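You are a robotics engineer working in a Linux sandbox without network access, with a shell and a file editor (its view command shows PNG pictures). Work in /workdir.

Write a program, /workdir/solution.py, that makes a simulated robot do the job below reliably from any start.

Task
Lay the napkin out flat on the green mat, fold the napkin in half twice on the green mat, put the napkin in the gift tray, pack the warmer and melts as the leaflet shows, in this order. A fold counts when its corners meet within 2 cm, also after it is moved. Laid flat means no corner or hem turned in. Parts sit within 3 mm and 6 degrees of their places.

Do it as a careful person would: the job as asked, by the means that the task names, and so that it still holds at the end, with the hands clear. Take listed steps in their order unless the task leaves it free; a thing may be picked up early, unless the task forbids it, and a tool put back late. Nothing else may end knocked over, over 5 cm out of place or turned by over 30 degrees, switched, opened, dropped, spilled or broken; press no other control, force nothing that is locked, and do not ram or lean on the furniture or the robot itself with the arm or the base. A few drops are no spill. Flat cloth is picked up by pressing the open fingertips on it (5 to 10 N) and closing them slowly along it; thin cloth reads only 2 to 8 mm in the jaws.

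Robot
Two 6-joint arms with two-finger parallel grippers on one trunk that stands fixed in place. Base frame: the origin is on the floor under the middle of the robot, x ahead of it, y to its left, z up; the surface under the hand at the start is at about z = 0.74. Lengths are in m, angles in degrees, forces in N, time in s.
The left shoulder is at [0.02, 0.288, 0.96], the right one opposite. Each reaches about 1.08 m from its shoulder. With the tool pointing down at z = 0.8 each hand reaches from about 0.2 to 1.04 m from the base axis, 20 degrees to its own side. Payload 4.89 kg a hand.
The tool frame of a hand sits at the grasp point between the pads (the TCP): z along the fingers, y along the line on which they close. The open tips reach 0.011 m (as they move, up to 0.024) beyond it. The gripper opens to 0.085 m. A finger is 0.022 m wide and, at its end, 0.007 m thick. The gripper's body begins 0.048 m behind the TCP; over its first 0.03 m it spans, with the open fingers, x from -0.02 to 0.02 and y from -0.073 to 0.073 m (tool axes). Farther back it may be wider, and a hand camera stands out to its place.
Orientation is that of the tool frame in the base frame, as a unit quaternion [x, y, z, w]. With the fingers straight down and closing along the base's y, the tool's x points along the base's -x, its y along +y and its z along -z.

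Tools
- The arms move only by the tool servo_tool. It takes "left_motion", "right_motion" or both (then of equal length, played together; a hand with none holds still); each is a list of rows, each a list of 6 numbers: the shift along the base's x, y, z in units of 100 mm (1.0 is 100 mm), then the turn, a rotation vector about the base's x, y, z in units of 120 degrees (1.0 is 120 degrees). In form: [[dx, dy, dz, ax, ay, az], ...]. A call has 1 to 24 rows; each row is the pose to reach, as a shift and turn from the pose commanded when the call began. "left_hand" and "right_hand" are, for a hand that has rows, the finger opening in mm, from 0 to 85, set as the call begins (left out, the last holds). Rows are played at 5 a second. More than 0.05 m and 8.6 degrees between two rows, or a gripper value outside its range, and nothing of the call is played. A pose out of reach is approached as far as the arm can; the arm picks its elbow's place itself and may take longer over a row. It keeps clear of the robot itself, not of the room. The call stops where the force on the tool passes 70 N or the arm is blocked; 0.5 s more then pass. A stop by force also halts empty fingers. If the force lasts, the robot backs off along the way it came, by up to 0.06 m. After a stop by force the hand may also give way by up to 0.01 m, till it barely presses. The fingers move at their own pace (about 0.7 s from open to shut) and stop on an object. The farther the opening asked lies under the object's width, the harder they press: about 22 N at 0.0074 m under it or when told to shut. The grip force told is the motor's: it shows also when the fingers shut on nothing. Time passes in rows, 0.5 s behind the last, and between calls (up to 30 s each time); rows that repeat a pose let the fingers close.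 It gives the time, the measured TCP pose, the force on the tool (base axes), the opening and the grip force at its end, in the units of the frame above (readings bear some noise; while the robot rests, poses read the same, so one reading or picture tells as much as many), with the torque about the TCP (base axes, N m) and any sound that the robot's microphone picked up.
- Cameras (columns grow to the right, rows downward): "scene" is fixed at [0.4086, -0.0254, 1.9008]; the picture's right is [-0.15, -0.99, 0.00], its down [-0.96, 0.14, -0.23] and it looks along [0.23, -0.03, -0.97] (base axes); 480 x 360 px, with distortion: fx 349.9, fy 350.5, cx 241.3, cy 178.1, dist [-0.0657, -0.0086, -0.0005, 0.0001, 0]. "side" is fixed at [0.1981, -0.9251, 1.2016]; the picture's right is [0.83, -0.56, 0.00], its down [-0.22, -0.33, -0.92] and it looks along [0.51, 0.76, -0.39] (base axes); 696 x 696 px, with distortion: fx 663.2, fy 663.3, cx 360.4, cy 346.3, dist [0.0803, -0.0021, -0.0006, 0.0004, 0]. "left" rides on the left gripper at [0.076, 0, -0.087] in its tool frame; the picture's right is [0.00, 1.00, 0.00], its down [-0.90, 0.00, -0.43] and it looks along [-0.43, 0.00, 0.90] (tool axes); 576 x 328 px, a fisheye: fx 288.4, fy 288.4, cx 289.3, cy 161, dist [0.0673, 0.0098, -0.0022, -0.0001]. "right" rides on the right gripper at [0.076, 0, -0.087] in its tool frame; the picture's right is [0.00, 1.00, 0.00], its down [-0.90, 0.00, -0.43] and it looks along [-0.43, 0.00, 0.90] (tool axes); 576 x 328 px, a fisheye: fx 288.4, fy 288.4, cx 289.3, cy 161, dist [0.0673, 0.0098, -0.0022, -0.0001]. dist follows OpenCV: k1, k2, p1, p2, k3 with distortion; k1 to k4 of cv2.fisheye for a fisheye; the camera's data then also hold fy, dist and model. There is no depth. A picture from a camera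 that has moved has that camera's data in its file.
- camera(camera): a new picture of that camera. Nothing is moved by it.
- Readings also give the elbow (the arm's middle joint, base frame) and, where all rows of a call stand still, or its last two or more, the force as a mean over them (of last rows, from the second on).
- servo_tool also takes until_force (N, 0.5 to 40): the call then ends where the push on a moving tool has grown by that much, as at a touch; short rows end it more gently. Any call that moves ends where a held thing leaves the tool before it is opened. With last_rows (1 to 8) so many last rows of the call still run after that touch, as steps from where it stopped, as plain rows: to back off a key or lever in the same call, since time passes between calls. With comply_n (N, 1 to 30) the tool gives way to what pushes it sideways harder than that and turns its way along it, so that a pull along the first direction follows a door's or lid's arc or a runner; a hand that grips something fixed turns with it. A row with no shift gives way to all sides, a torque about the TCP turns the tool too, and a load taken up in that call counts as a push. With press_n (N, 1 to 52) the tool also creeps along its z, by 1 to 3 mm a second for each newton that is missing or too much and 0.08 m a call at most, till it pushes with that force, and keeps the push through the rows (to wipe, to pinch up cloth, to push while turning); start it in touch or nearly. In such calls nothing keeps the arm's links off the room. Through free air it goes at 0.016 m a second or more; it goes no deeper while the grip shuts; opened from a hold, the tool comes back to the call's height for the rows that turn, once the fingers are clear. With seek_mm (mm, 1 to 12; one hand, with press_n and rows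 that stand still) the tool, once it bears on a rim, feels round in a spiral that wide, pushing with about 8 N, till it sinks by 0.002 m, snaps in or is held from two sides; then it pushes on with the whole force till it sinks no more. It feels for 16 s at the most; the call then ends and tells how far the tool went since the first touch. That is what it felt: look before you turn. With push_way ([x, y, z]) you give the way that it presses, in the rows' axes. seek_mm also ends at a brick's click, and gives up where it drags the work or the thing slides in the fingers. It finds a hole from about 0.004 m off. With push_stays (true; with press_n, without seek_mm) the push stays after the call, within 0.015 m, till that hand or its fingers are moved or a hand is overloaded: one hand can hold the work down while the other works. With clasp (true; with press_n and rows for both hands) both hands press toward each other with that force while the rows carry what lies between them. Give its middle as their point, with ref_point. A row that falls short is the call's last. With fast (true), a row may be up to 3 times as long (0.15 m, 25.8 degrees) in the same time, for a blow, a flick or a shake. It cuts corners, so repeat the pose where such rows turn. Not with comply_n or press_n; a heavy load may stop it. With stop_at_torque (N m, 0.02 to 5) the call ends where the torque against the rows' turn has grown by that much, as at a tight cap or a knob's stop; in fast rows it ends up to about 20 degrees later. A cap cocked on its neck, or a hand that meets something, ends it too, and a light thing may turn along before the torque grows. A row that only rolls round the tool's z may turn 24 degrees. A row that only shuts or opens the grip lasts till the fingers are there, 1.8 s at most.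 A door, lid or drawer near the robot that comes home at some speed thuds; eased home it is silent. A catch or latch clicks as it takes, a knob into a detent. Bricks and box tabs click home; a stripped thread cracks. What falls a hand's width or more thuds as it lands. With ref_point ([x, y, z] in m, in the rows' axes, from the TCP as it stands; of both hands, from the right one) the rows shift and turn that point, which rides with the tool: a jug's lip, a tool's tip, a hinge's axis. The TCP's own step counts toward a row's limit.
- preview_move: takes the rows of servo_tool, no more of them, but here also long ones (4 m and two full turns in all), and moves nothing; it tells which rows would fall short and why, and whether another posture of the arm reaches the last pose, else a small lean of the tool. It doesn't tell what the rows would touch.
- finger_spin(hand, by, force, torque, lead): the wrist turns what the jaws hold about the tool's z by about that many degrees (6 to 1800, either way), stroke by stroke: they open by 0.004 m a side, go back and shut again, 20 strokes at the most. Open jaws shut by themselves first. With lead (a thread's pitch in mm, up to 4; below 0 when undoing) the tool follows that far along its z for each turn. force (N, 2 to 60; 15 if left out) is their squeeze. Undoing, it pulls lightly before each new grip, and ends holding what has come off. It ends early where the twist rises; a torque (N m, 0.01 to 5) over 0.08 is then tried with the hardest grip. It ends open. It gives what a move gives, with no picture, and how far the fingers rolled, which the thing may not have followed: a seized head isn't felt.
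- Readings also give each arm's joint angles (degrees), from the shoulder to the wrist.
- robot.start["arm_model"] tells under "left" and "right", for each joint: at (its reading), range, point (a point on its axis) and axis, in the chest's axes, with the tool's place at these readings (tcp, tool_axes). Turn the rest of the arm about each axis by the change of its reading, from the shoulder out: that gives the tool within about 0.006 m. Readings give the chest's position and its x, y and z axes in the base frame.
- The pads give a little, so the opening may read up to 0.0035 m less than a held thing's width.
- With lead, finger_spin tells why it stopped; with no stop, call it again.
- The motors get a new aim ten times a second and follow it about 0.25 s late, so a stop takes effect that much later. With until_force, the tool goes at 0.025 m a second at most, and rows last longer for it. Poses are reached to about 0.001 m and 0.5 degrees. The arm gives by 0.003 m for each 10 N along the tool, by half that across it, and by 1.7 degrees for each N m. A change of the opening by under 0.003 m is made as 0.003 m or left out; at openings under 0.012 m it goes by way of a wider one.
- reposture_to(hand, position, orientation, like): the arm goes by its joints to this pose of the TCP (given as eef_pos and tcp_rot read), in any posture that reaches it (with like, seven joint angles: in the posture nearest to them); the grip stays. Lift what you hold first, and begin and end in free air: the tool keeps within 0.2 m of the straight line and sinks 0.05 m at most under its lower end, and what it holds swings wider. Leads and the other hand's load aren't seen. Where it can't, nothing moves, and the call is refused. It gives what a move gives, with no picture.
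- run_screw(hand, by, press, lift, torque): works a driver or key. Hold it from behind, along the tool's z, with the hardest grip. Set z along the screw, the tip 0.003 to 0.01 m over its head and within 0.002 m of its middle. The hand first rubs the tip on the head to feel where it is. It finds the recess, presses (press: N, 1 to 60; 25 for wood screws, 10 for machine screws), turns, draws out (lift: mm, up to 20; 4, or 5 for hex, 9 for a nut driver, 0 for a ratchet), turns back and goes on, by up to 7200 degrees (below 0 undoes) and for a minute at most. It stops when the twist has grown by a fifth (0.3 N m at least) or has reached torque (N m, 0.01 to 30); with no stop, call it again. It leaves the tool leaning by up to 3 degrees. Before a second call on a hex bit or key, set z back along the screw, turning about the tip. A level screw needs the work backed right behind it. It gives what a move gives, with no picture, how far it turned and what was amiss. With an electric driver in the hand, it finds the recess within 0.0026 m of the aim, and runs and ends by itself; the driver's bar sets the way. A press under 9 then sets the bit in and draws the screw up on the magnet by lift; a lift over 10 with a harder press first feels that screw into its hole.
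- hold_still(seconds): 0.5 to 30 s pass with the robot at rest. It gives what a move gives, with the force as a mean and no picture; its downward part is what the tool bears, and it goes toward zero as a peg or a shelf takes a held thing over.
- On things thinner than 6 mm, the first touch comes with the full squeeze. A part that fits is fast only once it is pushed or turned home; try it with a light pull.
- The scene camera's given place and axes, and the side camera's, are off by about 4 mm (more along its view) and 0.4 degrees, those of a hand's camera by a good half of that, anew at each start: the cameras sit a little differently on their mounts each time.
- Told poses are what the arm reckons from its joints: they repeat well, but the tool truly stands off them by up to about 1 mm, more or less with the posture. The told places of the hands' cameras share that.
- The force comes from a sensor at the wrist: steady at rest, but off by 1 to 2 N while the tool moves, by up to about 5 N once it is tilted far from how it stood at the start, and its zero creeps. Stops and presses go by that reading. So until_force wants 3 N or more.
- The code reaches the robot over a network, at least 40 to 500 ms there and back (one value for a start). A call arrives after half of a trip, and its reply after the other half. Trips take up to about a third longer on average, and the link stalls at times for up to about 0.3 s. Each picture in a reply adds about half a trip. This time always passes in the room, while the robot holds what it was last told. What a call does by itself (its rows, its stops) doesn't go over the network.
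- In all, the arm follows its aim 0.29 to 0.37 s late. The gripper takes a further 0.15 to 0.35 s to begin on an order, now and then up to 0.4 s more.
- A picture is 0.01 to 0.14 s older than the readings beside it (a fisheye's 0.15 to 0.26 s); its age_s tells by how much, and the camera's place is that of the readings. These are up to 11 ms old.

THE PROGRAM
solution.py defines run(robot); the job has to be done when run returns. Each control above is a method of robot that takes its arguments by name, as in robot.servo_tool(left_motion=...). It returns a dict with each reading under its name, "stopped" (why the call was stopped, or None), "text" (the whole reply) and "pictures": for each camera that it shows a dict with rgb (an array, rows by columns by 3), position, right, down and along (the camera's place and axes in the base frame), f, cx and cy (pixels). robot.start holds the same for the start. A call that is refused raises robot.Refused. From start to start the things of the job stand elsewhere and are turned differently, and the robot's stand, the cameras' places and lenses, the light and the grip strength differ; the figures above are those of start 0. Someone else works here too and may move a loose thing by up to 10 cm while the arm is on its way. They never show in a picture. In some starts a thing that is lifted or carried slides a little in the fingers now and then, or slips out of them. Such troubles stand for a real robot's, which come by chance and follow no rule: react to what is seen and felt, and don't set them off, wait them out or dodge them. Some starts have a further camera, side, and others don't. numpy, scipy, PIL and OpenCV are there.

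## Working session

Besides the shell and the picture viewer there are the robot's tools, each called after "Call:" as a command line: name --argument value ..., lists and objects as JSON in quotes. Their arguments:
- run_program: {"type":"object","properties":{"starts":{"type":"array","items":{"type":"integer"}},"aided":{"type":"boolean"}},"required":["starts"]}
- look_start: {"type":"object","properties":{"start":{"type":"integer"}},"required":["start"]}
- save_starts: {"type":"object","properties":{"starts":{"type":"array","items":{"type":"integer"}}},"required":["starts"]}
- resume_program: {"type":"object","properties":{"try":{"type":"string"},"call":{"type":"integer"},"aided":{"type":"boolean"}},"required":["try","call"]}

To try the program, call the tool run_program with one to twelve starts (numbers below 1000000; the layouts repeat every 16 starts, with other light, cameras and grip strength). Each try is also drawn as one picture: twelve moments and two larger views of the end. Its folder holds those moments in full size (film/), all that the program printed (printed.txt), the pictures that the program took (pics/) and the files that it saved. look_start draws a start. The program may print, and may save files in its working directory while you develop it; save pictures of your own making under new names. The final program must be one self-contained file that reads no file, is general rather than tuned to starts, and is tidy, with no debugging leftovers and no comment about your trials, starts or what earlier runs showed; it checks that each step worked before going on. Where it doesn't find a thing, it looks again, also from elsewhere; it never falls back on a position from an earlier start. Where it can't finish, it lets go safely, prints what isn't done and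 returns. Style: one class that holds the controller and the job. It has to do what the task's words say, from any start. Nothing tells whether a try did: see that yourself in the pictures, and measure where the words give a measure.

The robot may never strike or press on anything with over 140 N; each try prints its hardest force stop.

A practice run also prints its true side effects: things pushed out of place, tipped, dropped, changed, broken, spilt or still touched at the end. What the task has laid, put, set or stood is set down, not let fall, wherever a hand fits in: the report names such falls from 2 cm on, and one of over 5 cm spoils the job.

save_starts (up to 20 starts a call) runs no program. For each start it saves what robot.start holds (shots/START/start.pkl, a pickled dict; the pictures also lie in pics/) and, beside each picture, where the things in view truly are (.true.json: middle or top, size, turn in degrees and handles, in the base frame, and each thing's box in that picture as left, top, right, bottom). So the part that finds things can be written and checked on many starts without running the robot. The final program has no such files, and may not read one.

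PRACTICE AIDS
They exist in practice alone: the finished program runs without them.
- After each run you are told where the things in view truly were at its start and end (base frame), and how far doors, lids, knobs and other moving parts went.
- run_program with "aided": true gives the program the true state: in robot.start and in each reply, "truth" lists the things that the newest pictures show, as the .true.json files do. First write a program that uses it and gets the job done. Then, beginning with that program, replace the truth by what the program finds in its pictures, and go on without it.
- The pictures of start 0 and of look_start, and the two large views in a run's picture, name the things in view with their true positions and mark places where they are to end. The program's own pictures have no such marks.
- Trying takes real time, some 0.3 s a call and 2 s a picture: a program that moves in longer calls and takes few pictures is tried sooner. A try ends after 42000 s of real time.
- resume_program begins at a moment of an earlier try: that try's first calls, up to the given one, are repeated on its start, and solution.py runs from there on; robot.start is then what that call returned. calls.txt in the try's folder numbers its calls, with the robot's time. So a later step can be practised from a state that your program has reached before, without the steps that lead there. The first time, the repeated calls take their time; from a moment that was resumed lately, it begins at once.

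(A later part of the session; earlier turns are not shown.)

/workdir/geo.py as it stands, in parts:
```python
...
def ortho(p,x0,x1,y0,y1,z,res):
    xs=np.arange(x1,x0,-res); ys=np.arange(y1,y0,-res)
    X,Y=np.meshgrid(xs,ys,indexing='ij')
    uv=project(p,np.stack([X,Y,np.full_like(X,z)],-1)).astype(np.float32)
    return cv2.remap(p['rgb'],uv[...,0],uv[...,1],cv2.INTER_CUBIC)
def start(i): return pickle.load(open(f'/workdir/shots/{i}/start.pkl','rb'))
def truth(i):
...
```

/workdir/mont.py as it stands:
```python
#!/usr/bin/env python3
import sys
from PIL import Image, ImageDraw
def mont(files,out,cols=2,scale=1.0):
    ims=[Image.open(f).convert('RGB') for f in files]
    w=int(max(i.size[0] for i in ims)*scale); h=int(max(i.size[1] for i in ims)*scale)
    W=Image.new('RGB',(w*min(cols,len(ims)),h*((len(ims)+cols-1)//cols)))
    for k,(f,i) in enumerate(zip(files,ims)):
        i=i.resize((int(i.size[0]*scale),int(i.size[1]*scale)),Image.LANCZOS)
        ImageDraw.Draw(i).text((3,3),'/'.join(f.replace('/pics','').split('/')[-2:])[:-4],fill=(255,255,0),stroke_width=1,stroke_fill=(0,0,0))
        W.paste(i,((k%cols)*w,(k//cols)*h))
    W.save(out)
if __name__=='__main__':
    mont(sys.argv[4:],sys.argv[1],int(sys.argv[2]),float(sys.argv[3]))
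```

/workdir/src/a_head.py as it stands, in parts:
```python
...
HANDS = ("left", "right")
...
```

```bash
cd /workdir; R=$(ls -d runs/007*); cat > lg.sh <<'EOF'
#!/bin/sh
# lg.sh RUN : compact log
sed -E "s/servo_tool //; s/'(left|right)_motion': /\1/g; s/'(left|right)_hand': /g/g; s/'//g; s/, /,/g; s/\.0([],])/\1/g; s/ +/ /g" $1/log.txt | grep -v ' look ' | cut -c1-${2:-230}
EOF
chmod +x lg.sh; ./lg.sh $R; python3 mont.py v/m.png 4 0.8 $(ls $R/pics/*.png | grep -v 000_ | grep -v side | tail -n 20) $R/n*.png
```

```text
[14s c138.2] {left20,g38,right20,g38.0} |l [0.9037,-0.017,0.768][135,8,-8] F[0.7,-0.2,0.3] w0.0378 g0.1 |r [0.6207,-0.0238,0.7669][45,-0,-0] F[0.2,-0.4,0.3] w0.0378 g0.0
[25s c139.6] {press_n: 6,left3,right3} |l [0.9052,-0.0178,0.7656][135,8,-8] F[0.3,1.3,7.3] w0.0382 g0.5 |r [0.6203,-0.0235,0.7638][45,0,-0] F[-1.2,-1.4,8.7] w0.0382 g0.8
[84s c145.3] {press_n: 6,left1,g0,right1,g0.0} |l [0.9042,-0.0179,0.767][135,8,-9] F[-2.5,-0.1,5] w0.002 g6.9 |r [0.6211,-0.0231,0.7649][45,0,-0] F[2,-1.1,6.2] w0.0023 g10.2
[120s c148.6] {left11,right11} |l [0.9007,0.0344,1.0822][135,15,-15] F[0.5,0.2,-0.1] w0.0016 g5.7 |r [0.6183,0.0274,1.0797][45,-0,0] F[0.2,-0.1,-0.2] w0.0023 g10.2
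[120s c148.6] N1 hang TRUE open 0.93 top 0.756 [[126,146,1],[127,-186,3],[-196,-189,5],[-201,140,1]]
[151s c151.3] {left10,right10} |l [0.9073,0.2387,0.8977][135,0,-0] F[0,-0.3,-0.1] w0.0016 g5.5 |r [0.6191,0.2383,0.8979][45,0,-0] F[0.3,-0.6,-0.5] w0.0023 g10.0
[157s c151.3] N2 turn TRUE open 0.55 top 0.89 [[115,-64,8],[117,83,110],[-196,73,141],[-208,-59,1]]
[176s c153.6] {left6,right6} |l [0.9066,0.1324,0.8331][135,0,0] F[0.2,0.9,0] w0.0016 g6.1 |r [0.6189,0.1328,0.8332][45,0,0] F[0,-0.3,-0.3] w0.0023 g10.6
[182s c153.6] N3 near TRUE open 0.46 top 0.825 [[115,-64,8],[116,-23,45],[-196,-32,76],[-208,-59,1]]
[203s c155.7] {left5,right5} |l [0.8949,0.1012,0.7717][135,0,0] F[-0.3,0.4,1] w0.0016 g5.6 |r [0.6081,0.1066,0.7708][45,-0,-0] F[0.7,-0.1,0.1] w0.0023 g9.5
[220s c157.2] {left1,g36,right1,g36.0} |l [0.8954,0.1019,0.771][135,0,0] F[0.1,0.3,0.4] w0.0355 g0.1 |r [0.608,0.1065,0.7712][45,-0,-0] F[0.9,0.3,0.2] w0.0363 g0.0
[242s c162.5] {left21,g85,right21,g85.0} |l [0.6879,0.1678,1.17][0,0,-0] F[0.2,-0.1,-0.5] w0.085 g0.1 |r [0.6277,-0.2918,0.9999][-0,0,-0] F[0,0.3,0] w0.085 g0.1
[244s c162.5] N4 fold1 area 0.0530 TRUE open 0.47 top 0.767 [[128,-54,6],[115,-46,4],[-192,-69,5],[-204,-63,1]]
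[256s c165.8] {left12,g38,right12,g38.0} |l [0.6054,0.2203,0.7681][-45,7,-7] F[0.6,-0.3,0.5] w0.0378 g0.1 |r [0.6074,0.1021,0.7676][45,7,7] F[0.5,-0.4,0.8] w0.0378 g0.0
[270s c167.2] {press_n: 6,left3,right3} |l [0.6061,0.2201,0.7653][-45,7,-7] F[-0.4,1.1,6.4] w0.0382 g0.7 |r [0.6074,0.1026,0.764][45,7,7] F[-3,-1,6.3] w0.0382 g0.4
[342s c173] {press_n: 6,left1,g0,right1,g0.0} |l [0.6064,0.2198,0.767][-45,7,-7] F[0.6,0.3,6.1] w0.002 g8.5 |r [0.6077,0.1029,0.7655][45,7,7] F[-0.6,1.6,6.5] w0.0027 g4.5
[387s c177.1] {left15,right15} |l [0.4747,0.1681,1.0814][-45,7,-7] F[0.7,0.1,-0.4] w0.002 g7.7 |r [0.4751,0.0481,1.0817][45,7,7] F[0.8,-0.1,0] w0.0023 g4.5
[387s c177.1] N5 hang TRUE open 0.43 top 0.775 [[111,-52,6],[98,-44,4],[-204,-58,7],[-202,-56,5]]
[423s c180.6] {left14,right14} |l [0.8156,0.1673,0.8997][-45,7,-7] F[0.4,-0.3,-0.1] w0.002 g7.4 |r [0.8152,0.0483,0.9][45,7,7] F[0,0.2,0.9] w0.0023 g4.5
[428s c180.6] N6 turn TRUE open 0.3 top 0.895 [[-155,-138,1],[-47,-160,28],[4,-113,142],[7,-111,136]]
[447s c182.9] {left6,right6} |l [0.7097,0.1672,0.8347][-45,7,-7] F[0.8,-0.2,-0.1] w0.002 g7.4 |r [0.7098,0.0487,0.834][45,7,8] F[0.5,-0.1,0.2] w0.0023 g4.7
[452s c182.9] N7 near TRUE open 0.3 top 0.831 [[-155,-138,1],[-47,-160,28],[-102,-112,76],[-98,-110,70]]
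[455s c182.9] N8 left area 0.0115 TRUE open 0.3 top 0.831 [[-155,-138,1],[-47,-160,28],[-102,-112,76],[-98,-110,70]]
[458s c182.9] N9 right area 0.0196 TRUE open 0.3 top 0.831 [[-155,-138,1],[-47,-160,28],[-101,-112,76],[-98,-111,70]]
[481s c185.3] {left5,right5} |l [0.712,0.1321,0.7761][-45,7,-7] F[0.8,-0.1,0.5] w0.002 g7.8 |r [0.7123,0.0139,0.7771][45,7,7] F[1,0,0.7] w0.0023 g4.6
[496s c186.9] {left1,g36,right1,g36.0} |l [0.7119,0.1321,0.7761][-45,7,-7] F[0.8,0.1,0.2] w0.0355 g0.1 |r [0.7123,0.0141,0.7771][45,7,7] F[0.3,0.2,0.5] w0.0367 g0.0
[517s c190.1] {left11,g85,right11,g85.0} |l [0.6879,0.1678,1.1702][-0,-0,-0] F[0,-0.3,-0.3] w0.0846 g0.1 |r [0.6274,-0.2926,0.9996][0,0,0] F[0.3,0.5,0] w0.085 g0.1
[519s c190.1] N10 fold2 area 0.0315 TRUE open 0.28 top 0.778 [[-153,-142,1],[-50,-157,28],[-105,-135,13],[-97,-142,3]]
[529s c193.1] {left10,g44,right10,g44.0} |l [0.6583,0.0997,0.7757][-46,6,-11] F[6.2,24.2,8.7] w0.0449 g0.5 |r [0.6574,0.0203,0.7666][47,8,9] F[-5.1,-25,-7.8] w0.0437 g0.1
[541s c194.4] {press_n: 6,left3,right3} |l [0.6581,0.1009,0.7737][-46,6,-10] F[9.3,24.2,1.6] w0.0441 g0.1 |r [0.6581,0.0217,0.7634][47,8,10] F[-10.1,-26.7,6] w0.0452 g1.6
[555s c195.8] {press_n: 6,left3,right3} |l [0.6581,0.1004,0.7734][-46,6,-10] F[8.4,24.7,4.1] w0.0445 g0.0 |r [0.658,0.0217,0.7636][47,8,10] F[-8.5,-25.4,0.3] w0.0445 g0.6
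[567s c197.2] {press_n: 6,left3,right3} |l [0.6581,0.1004,0.7734][-46,6,-10] F[8,24.6,4.2] w0.0445 g0.0 |r [0.6579,0.0218,0.7636][47,8,10] F[-8.1,-25.3,0.5] w0.0445 g0.0
[581s c198.6] {press_n: 6,left3,right3} |l [0.6581,0.1005,0.7734][-46,6,-10] F[8.3,24.7,4] w0.0445 g0.1 |r [0.658,0.0218,0.7636][47,8,10] F[-8.3,-26.1,2.1] w0.0449 g0.5
[610s c201.1] {press_n: 6,left1,g0,right1,g0.0} |l [0.6579,0.0977,0.7773][-45,6,-9] F[8.4,14.7,5.9] w0.0 g19.2 |r [0.6572,0.0254,0.7658][47,8,8] F[-7.8,-13.8,1.3] w0.002 g26.2
[653s c204.8] {left13,right13} |l [0.7749,-0.1693,0.9795][-44,9,-10] F[13.9,20,12.7] w0.0 g19.0 |r [0.7713,-0.2435,0.9671][46,8,7] F[-13,-19.8,-12.8] w0.002 g25.6
[653s c204.8] N11 hang TRUE open 0.27 top 0.779 [[-156,-140,8],[-51,-162,28],[-117,-129,11],[-113,-134,1]]
[680s c207.5] {left10,right10} |l [0.6235,-0.1719,0.8041][-46,6,-10] F[12.7,36.5,28] w0.0 g19.3 |r [0.6214,-0.2443,0.7926][46,8,8] F[-11.5,-37,-26.7] w0.0016 g25.6
[693s c209.1] {left1,g36,right1,g36.0} |l [0.625,-0.1707,0.802][-47,5,-10] F[17.4,39.5,22.5] w0.0367 g2.0 |r [0.6202,-0.2447,0.7943][47,8,9] F[-16.6,-39.9,-22.6] w0.0335 g0.0
[706s c213.4] {left16,right16,g85.0} |l [0.6679,0.4076,0.9875][1,-2,7] F[0.1,-0.1,0.1] w0.0359 g0.0 |r [0.6602,-0.1973,0.9593][-4,-4,0] F[0.1,-0.4,-0.3] w0.085 g0.1
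[707s c213.4] N12 end TRUE open 0.23 top 0.806 [[-184,-405,22],[27,-244,20],[39,-214,14],[68,-220,14]]
```

View /workdir/v/m.png

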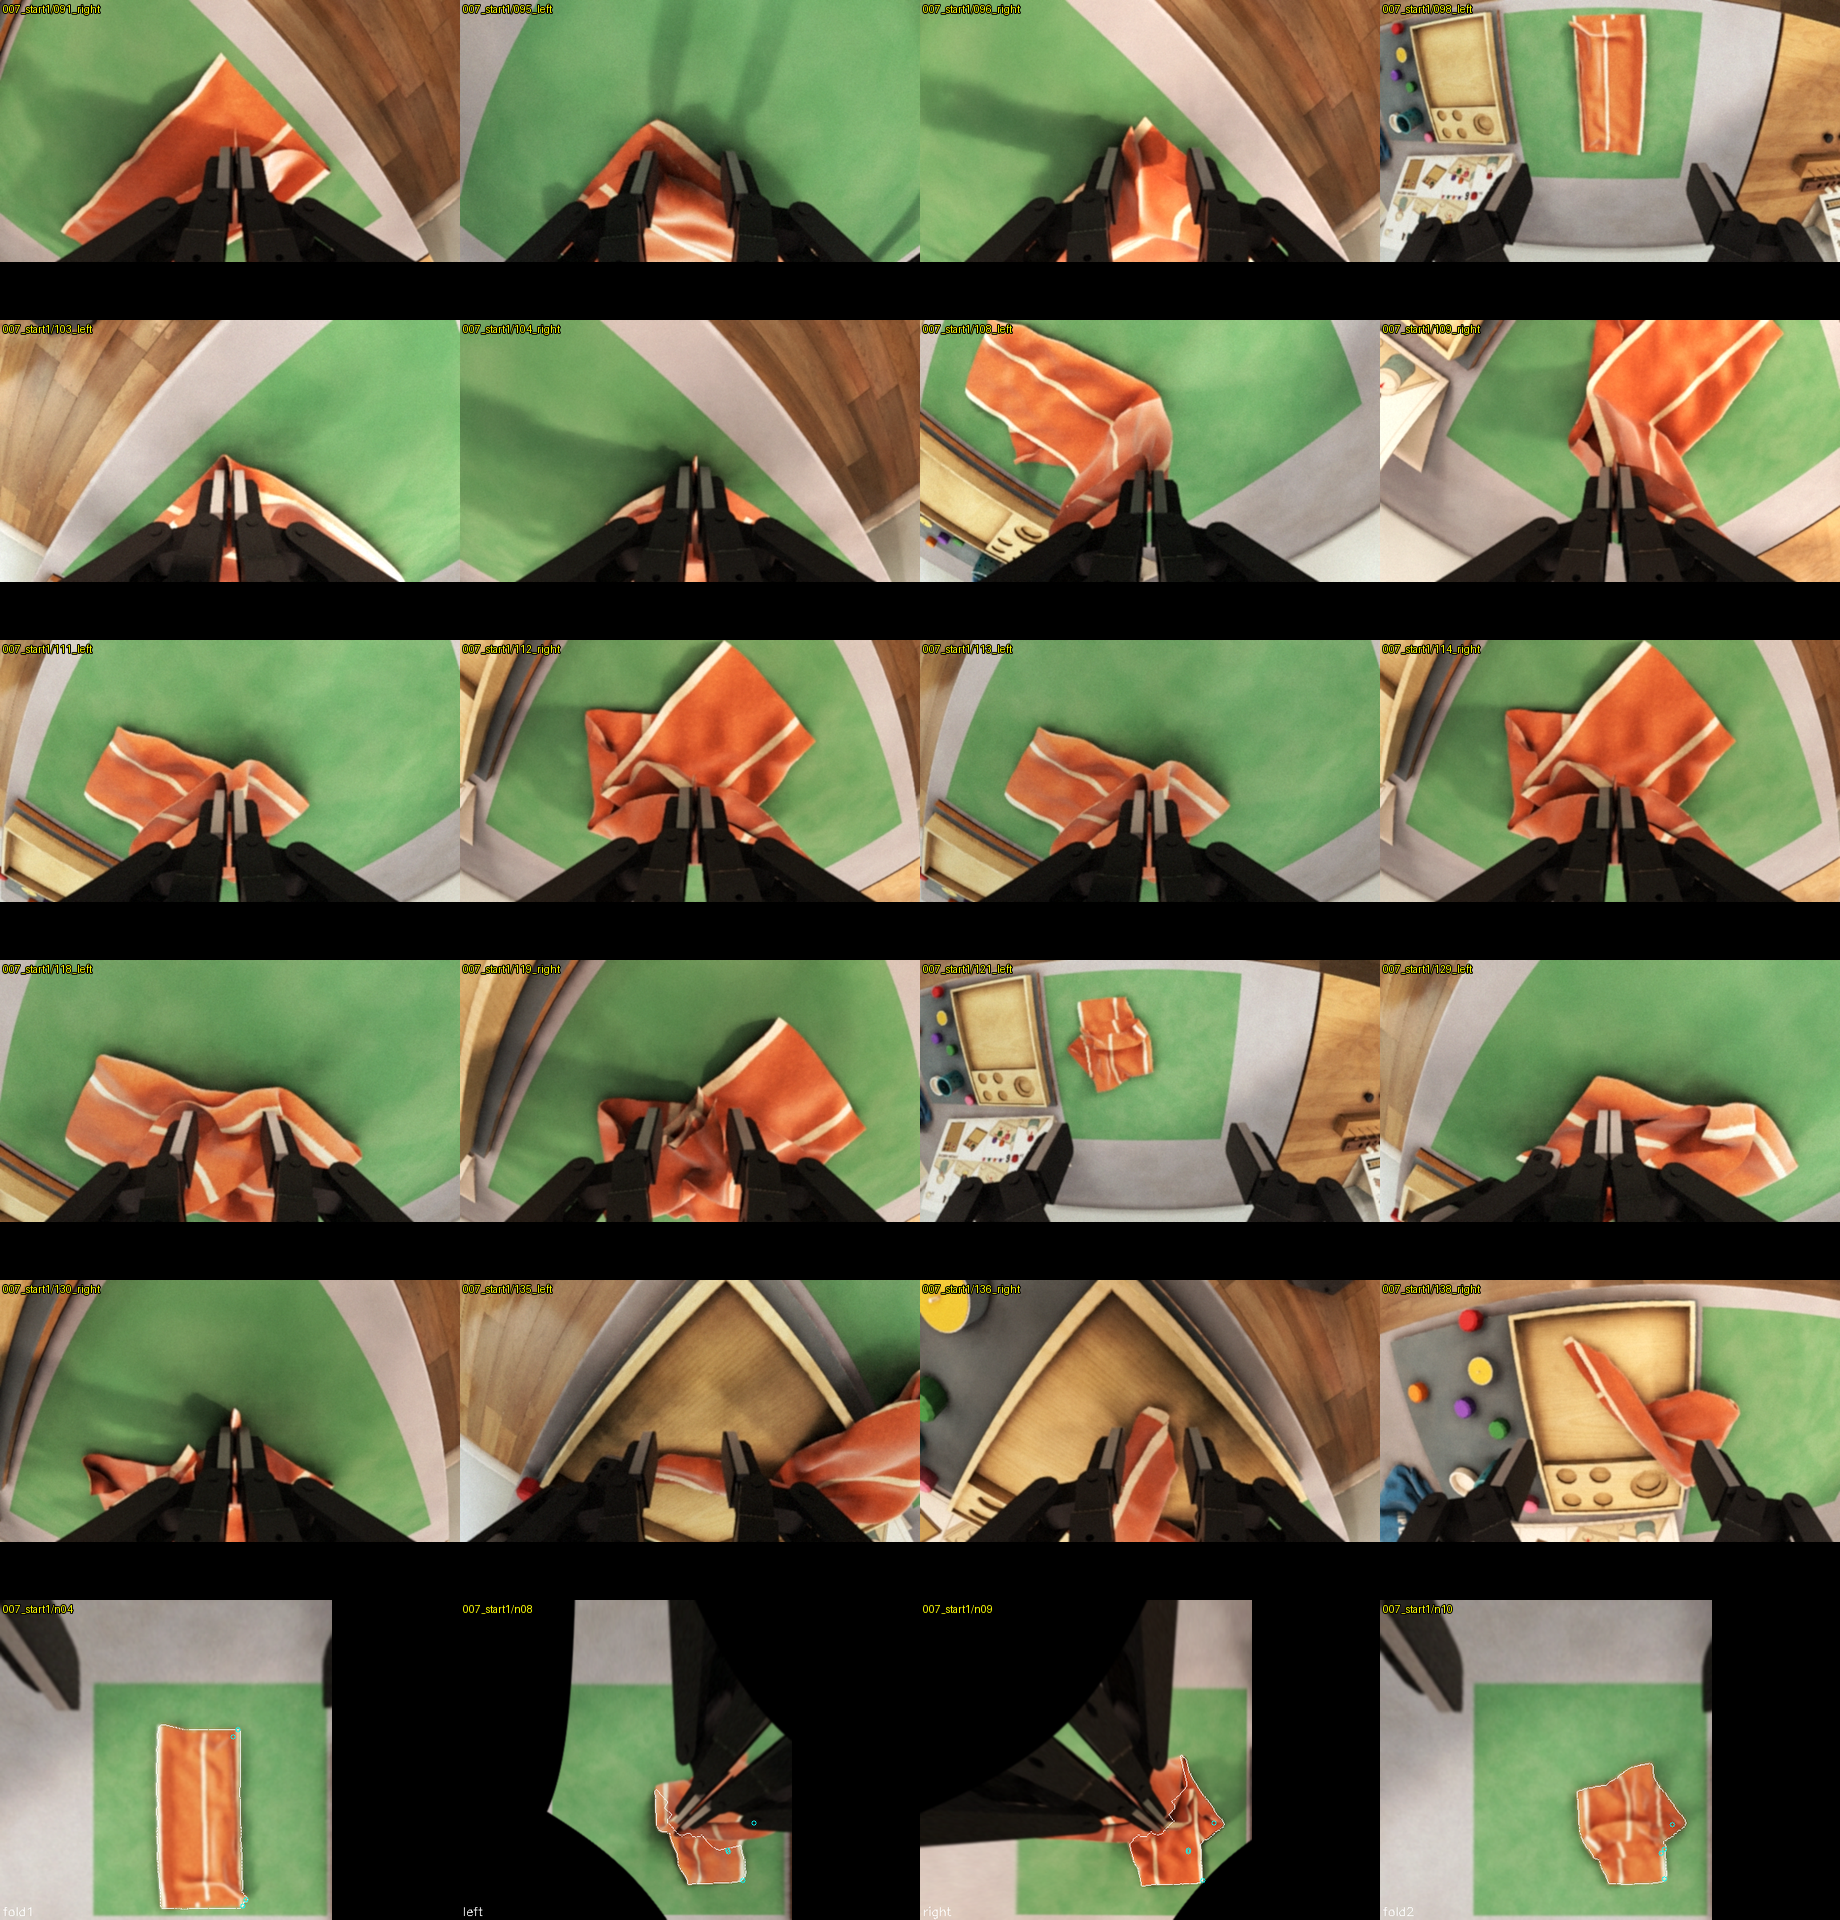

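```bash
cd /workdir
python3 - <<'EOF'
import geo,numpy as np,cv2
for i in range(16):
    T=geo.truth(i); M=np.array(T['green mat_top']['top'][:2]); L=T.get('gift leaflet')
    s=geo.start(i); p=s['pictures']['scene']
    im=geo.ortho(p,M[0]-.35,M[0]-.15,M[1]-.2,M[1]+.2,0.74,0.002).astype(float)
    l=np.log(im+8); yb=np.median(l[...,0]-l[...,2],1); rg=np.median(l[...,0]-l[...,1],1)
    xs=np.arange(-.15,-.35,-.002)[:len(yb)]
    e=xs[(xs<-.222)&(rg>0.15)]
    out=''
    if L:
        c=np.array(L['centre'][:2])-M; a=np.radians(L['yaw']); u=np.array([np.cos(a),np.sin(a)]); v=np.array([-u[1],u[0]]); sz=L['size']
        out=f"leaflet size {sz} front-left {np.round(c-u*sz[0]/2-v*sz[1]/2,3)}"
    print(i,M,'edge',np.round(e.max(),3) if len(e) else None,'side' in s['pictures'],out)
EOF
```

```text
0 [0.698 0.098] edge -0.252 True 
1 [0.798 0.148] edge -0.256 True leaflet size [0.42, 0.193, 0.265] front-left [ 0.138 -0.246]
2 [0.748 0.148] edge -0.25 True 
3 [0.648 0.098] edge -0.254 True leaflet size [0.42, 0.193, 0.265] front-left [ 0.151 -0.27 ]
4 [0.748 0.298] edge -0.248 True leaflet size [0.42, 0.193, 0.265] front-left [ 0.142 -0.308]
5 [0.798 0.248] edge -0.252 True 
6 [0.748 0.298] edge -0.266 True 
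7 [0.698 0.148] edge -0.256 True leaflet size [0.42, 0.193, 0.265] front-left [ 0.137 -0.28 ]
8 [0.648 0.148] edge -0.254 True leaflet size [0.42, 0.193, 0.265] front-left [ 0.25  -0.181]
9 [0.798 0.248] edge -0.24 True 
10 [0.748 0.148] edge -0.254 True 
11 [0.748 0.148] edge -0.262 True 
12 [0.598 0.248] edge -0.26 True leaflet size [0.42, 0.193, 0.265] front-left [ 0.22  -0.161]
13 [0.648 0.248] edge -0.258 True leaflet size [0.42, 0.193, 0.265] front-left [ 0.168 -0.254]
14 [0.698 0.248] edge -0.254 True 
15 [0.798 0.148] edge -0.222 True 
```

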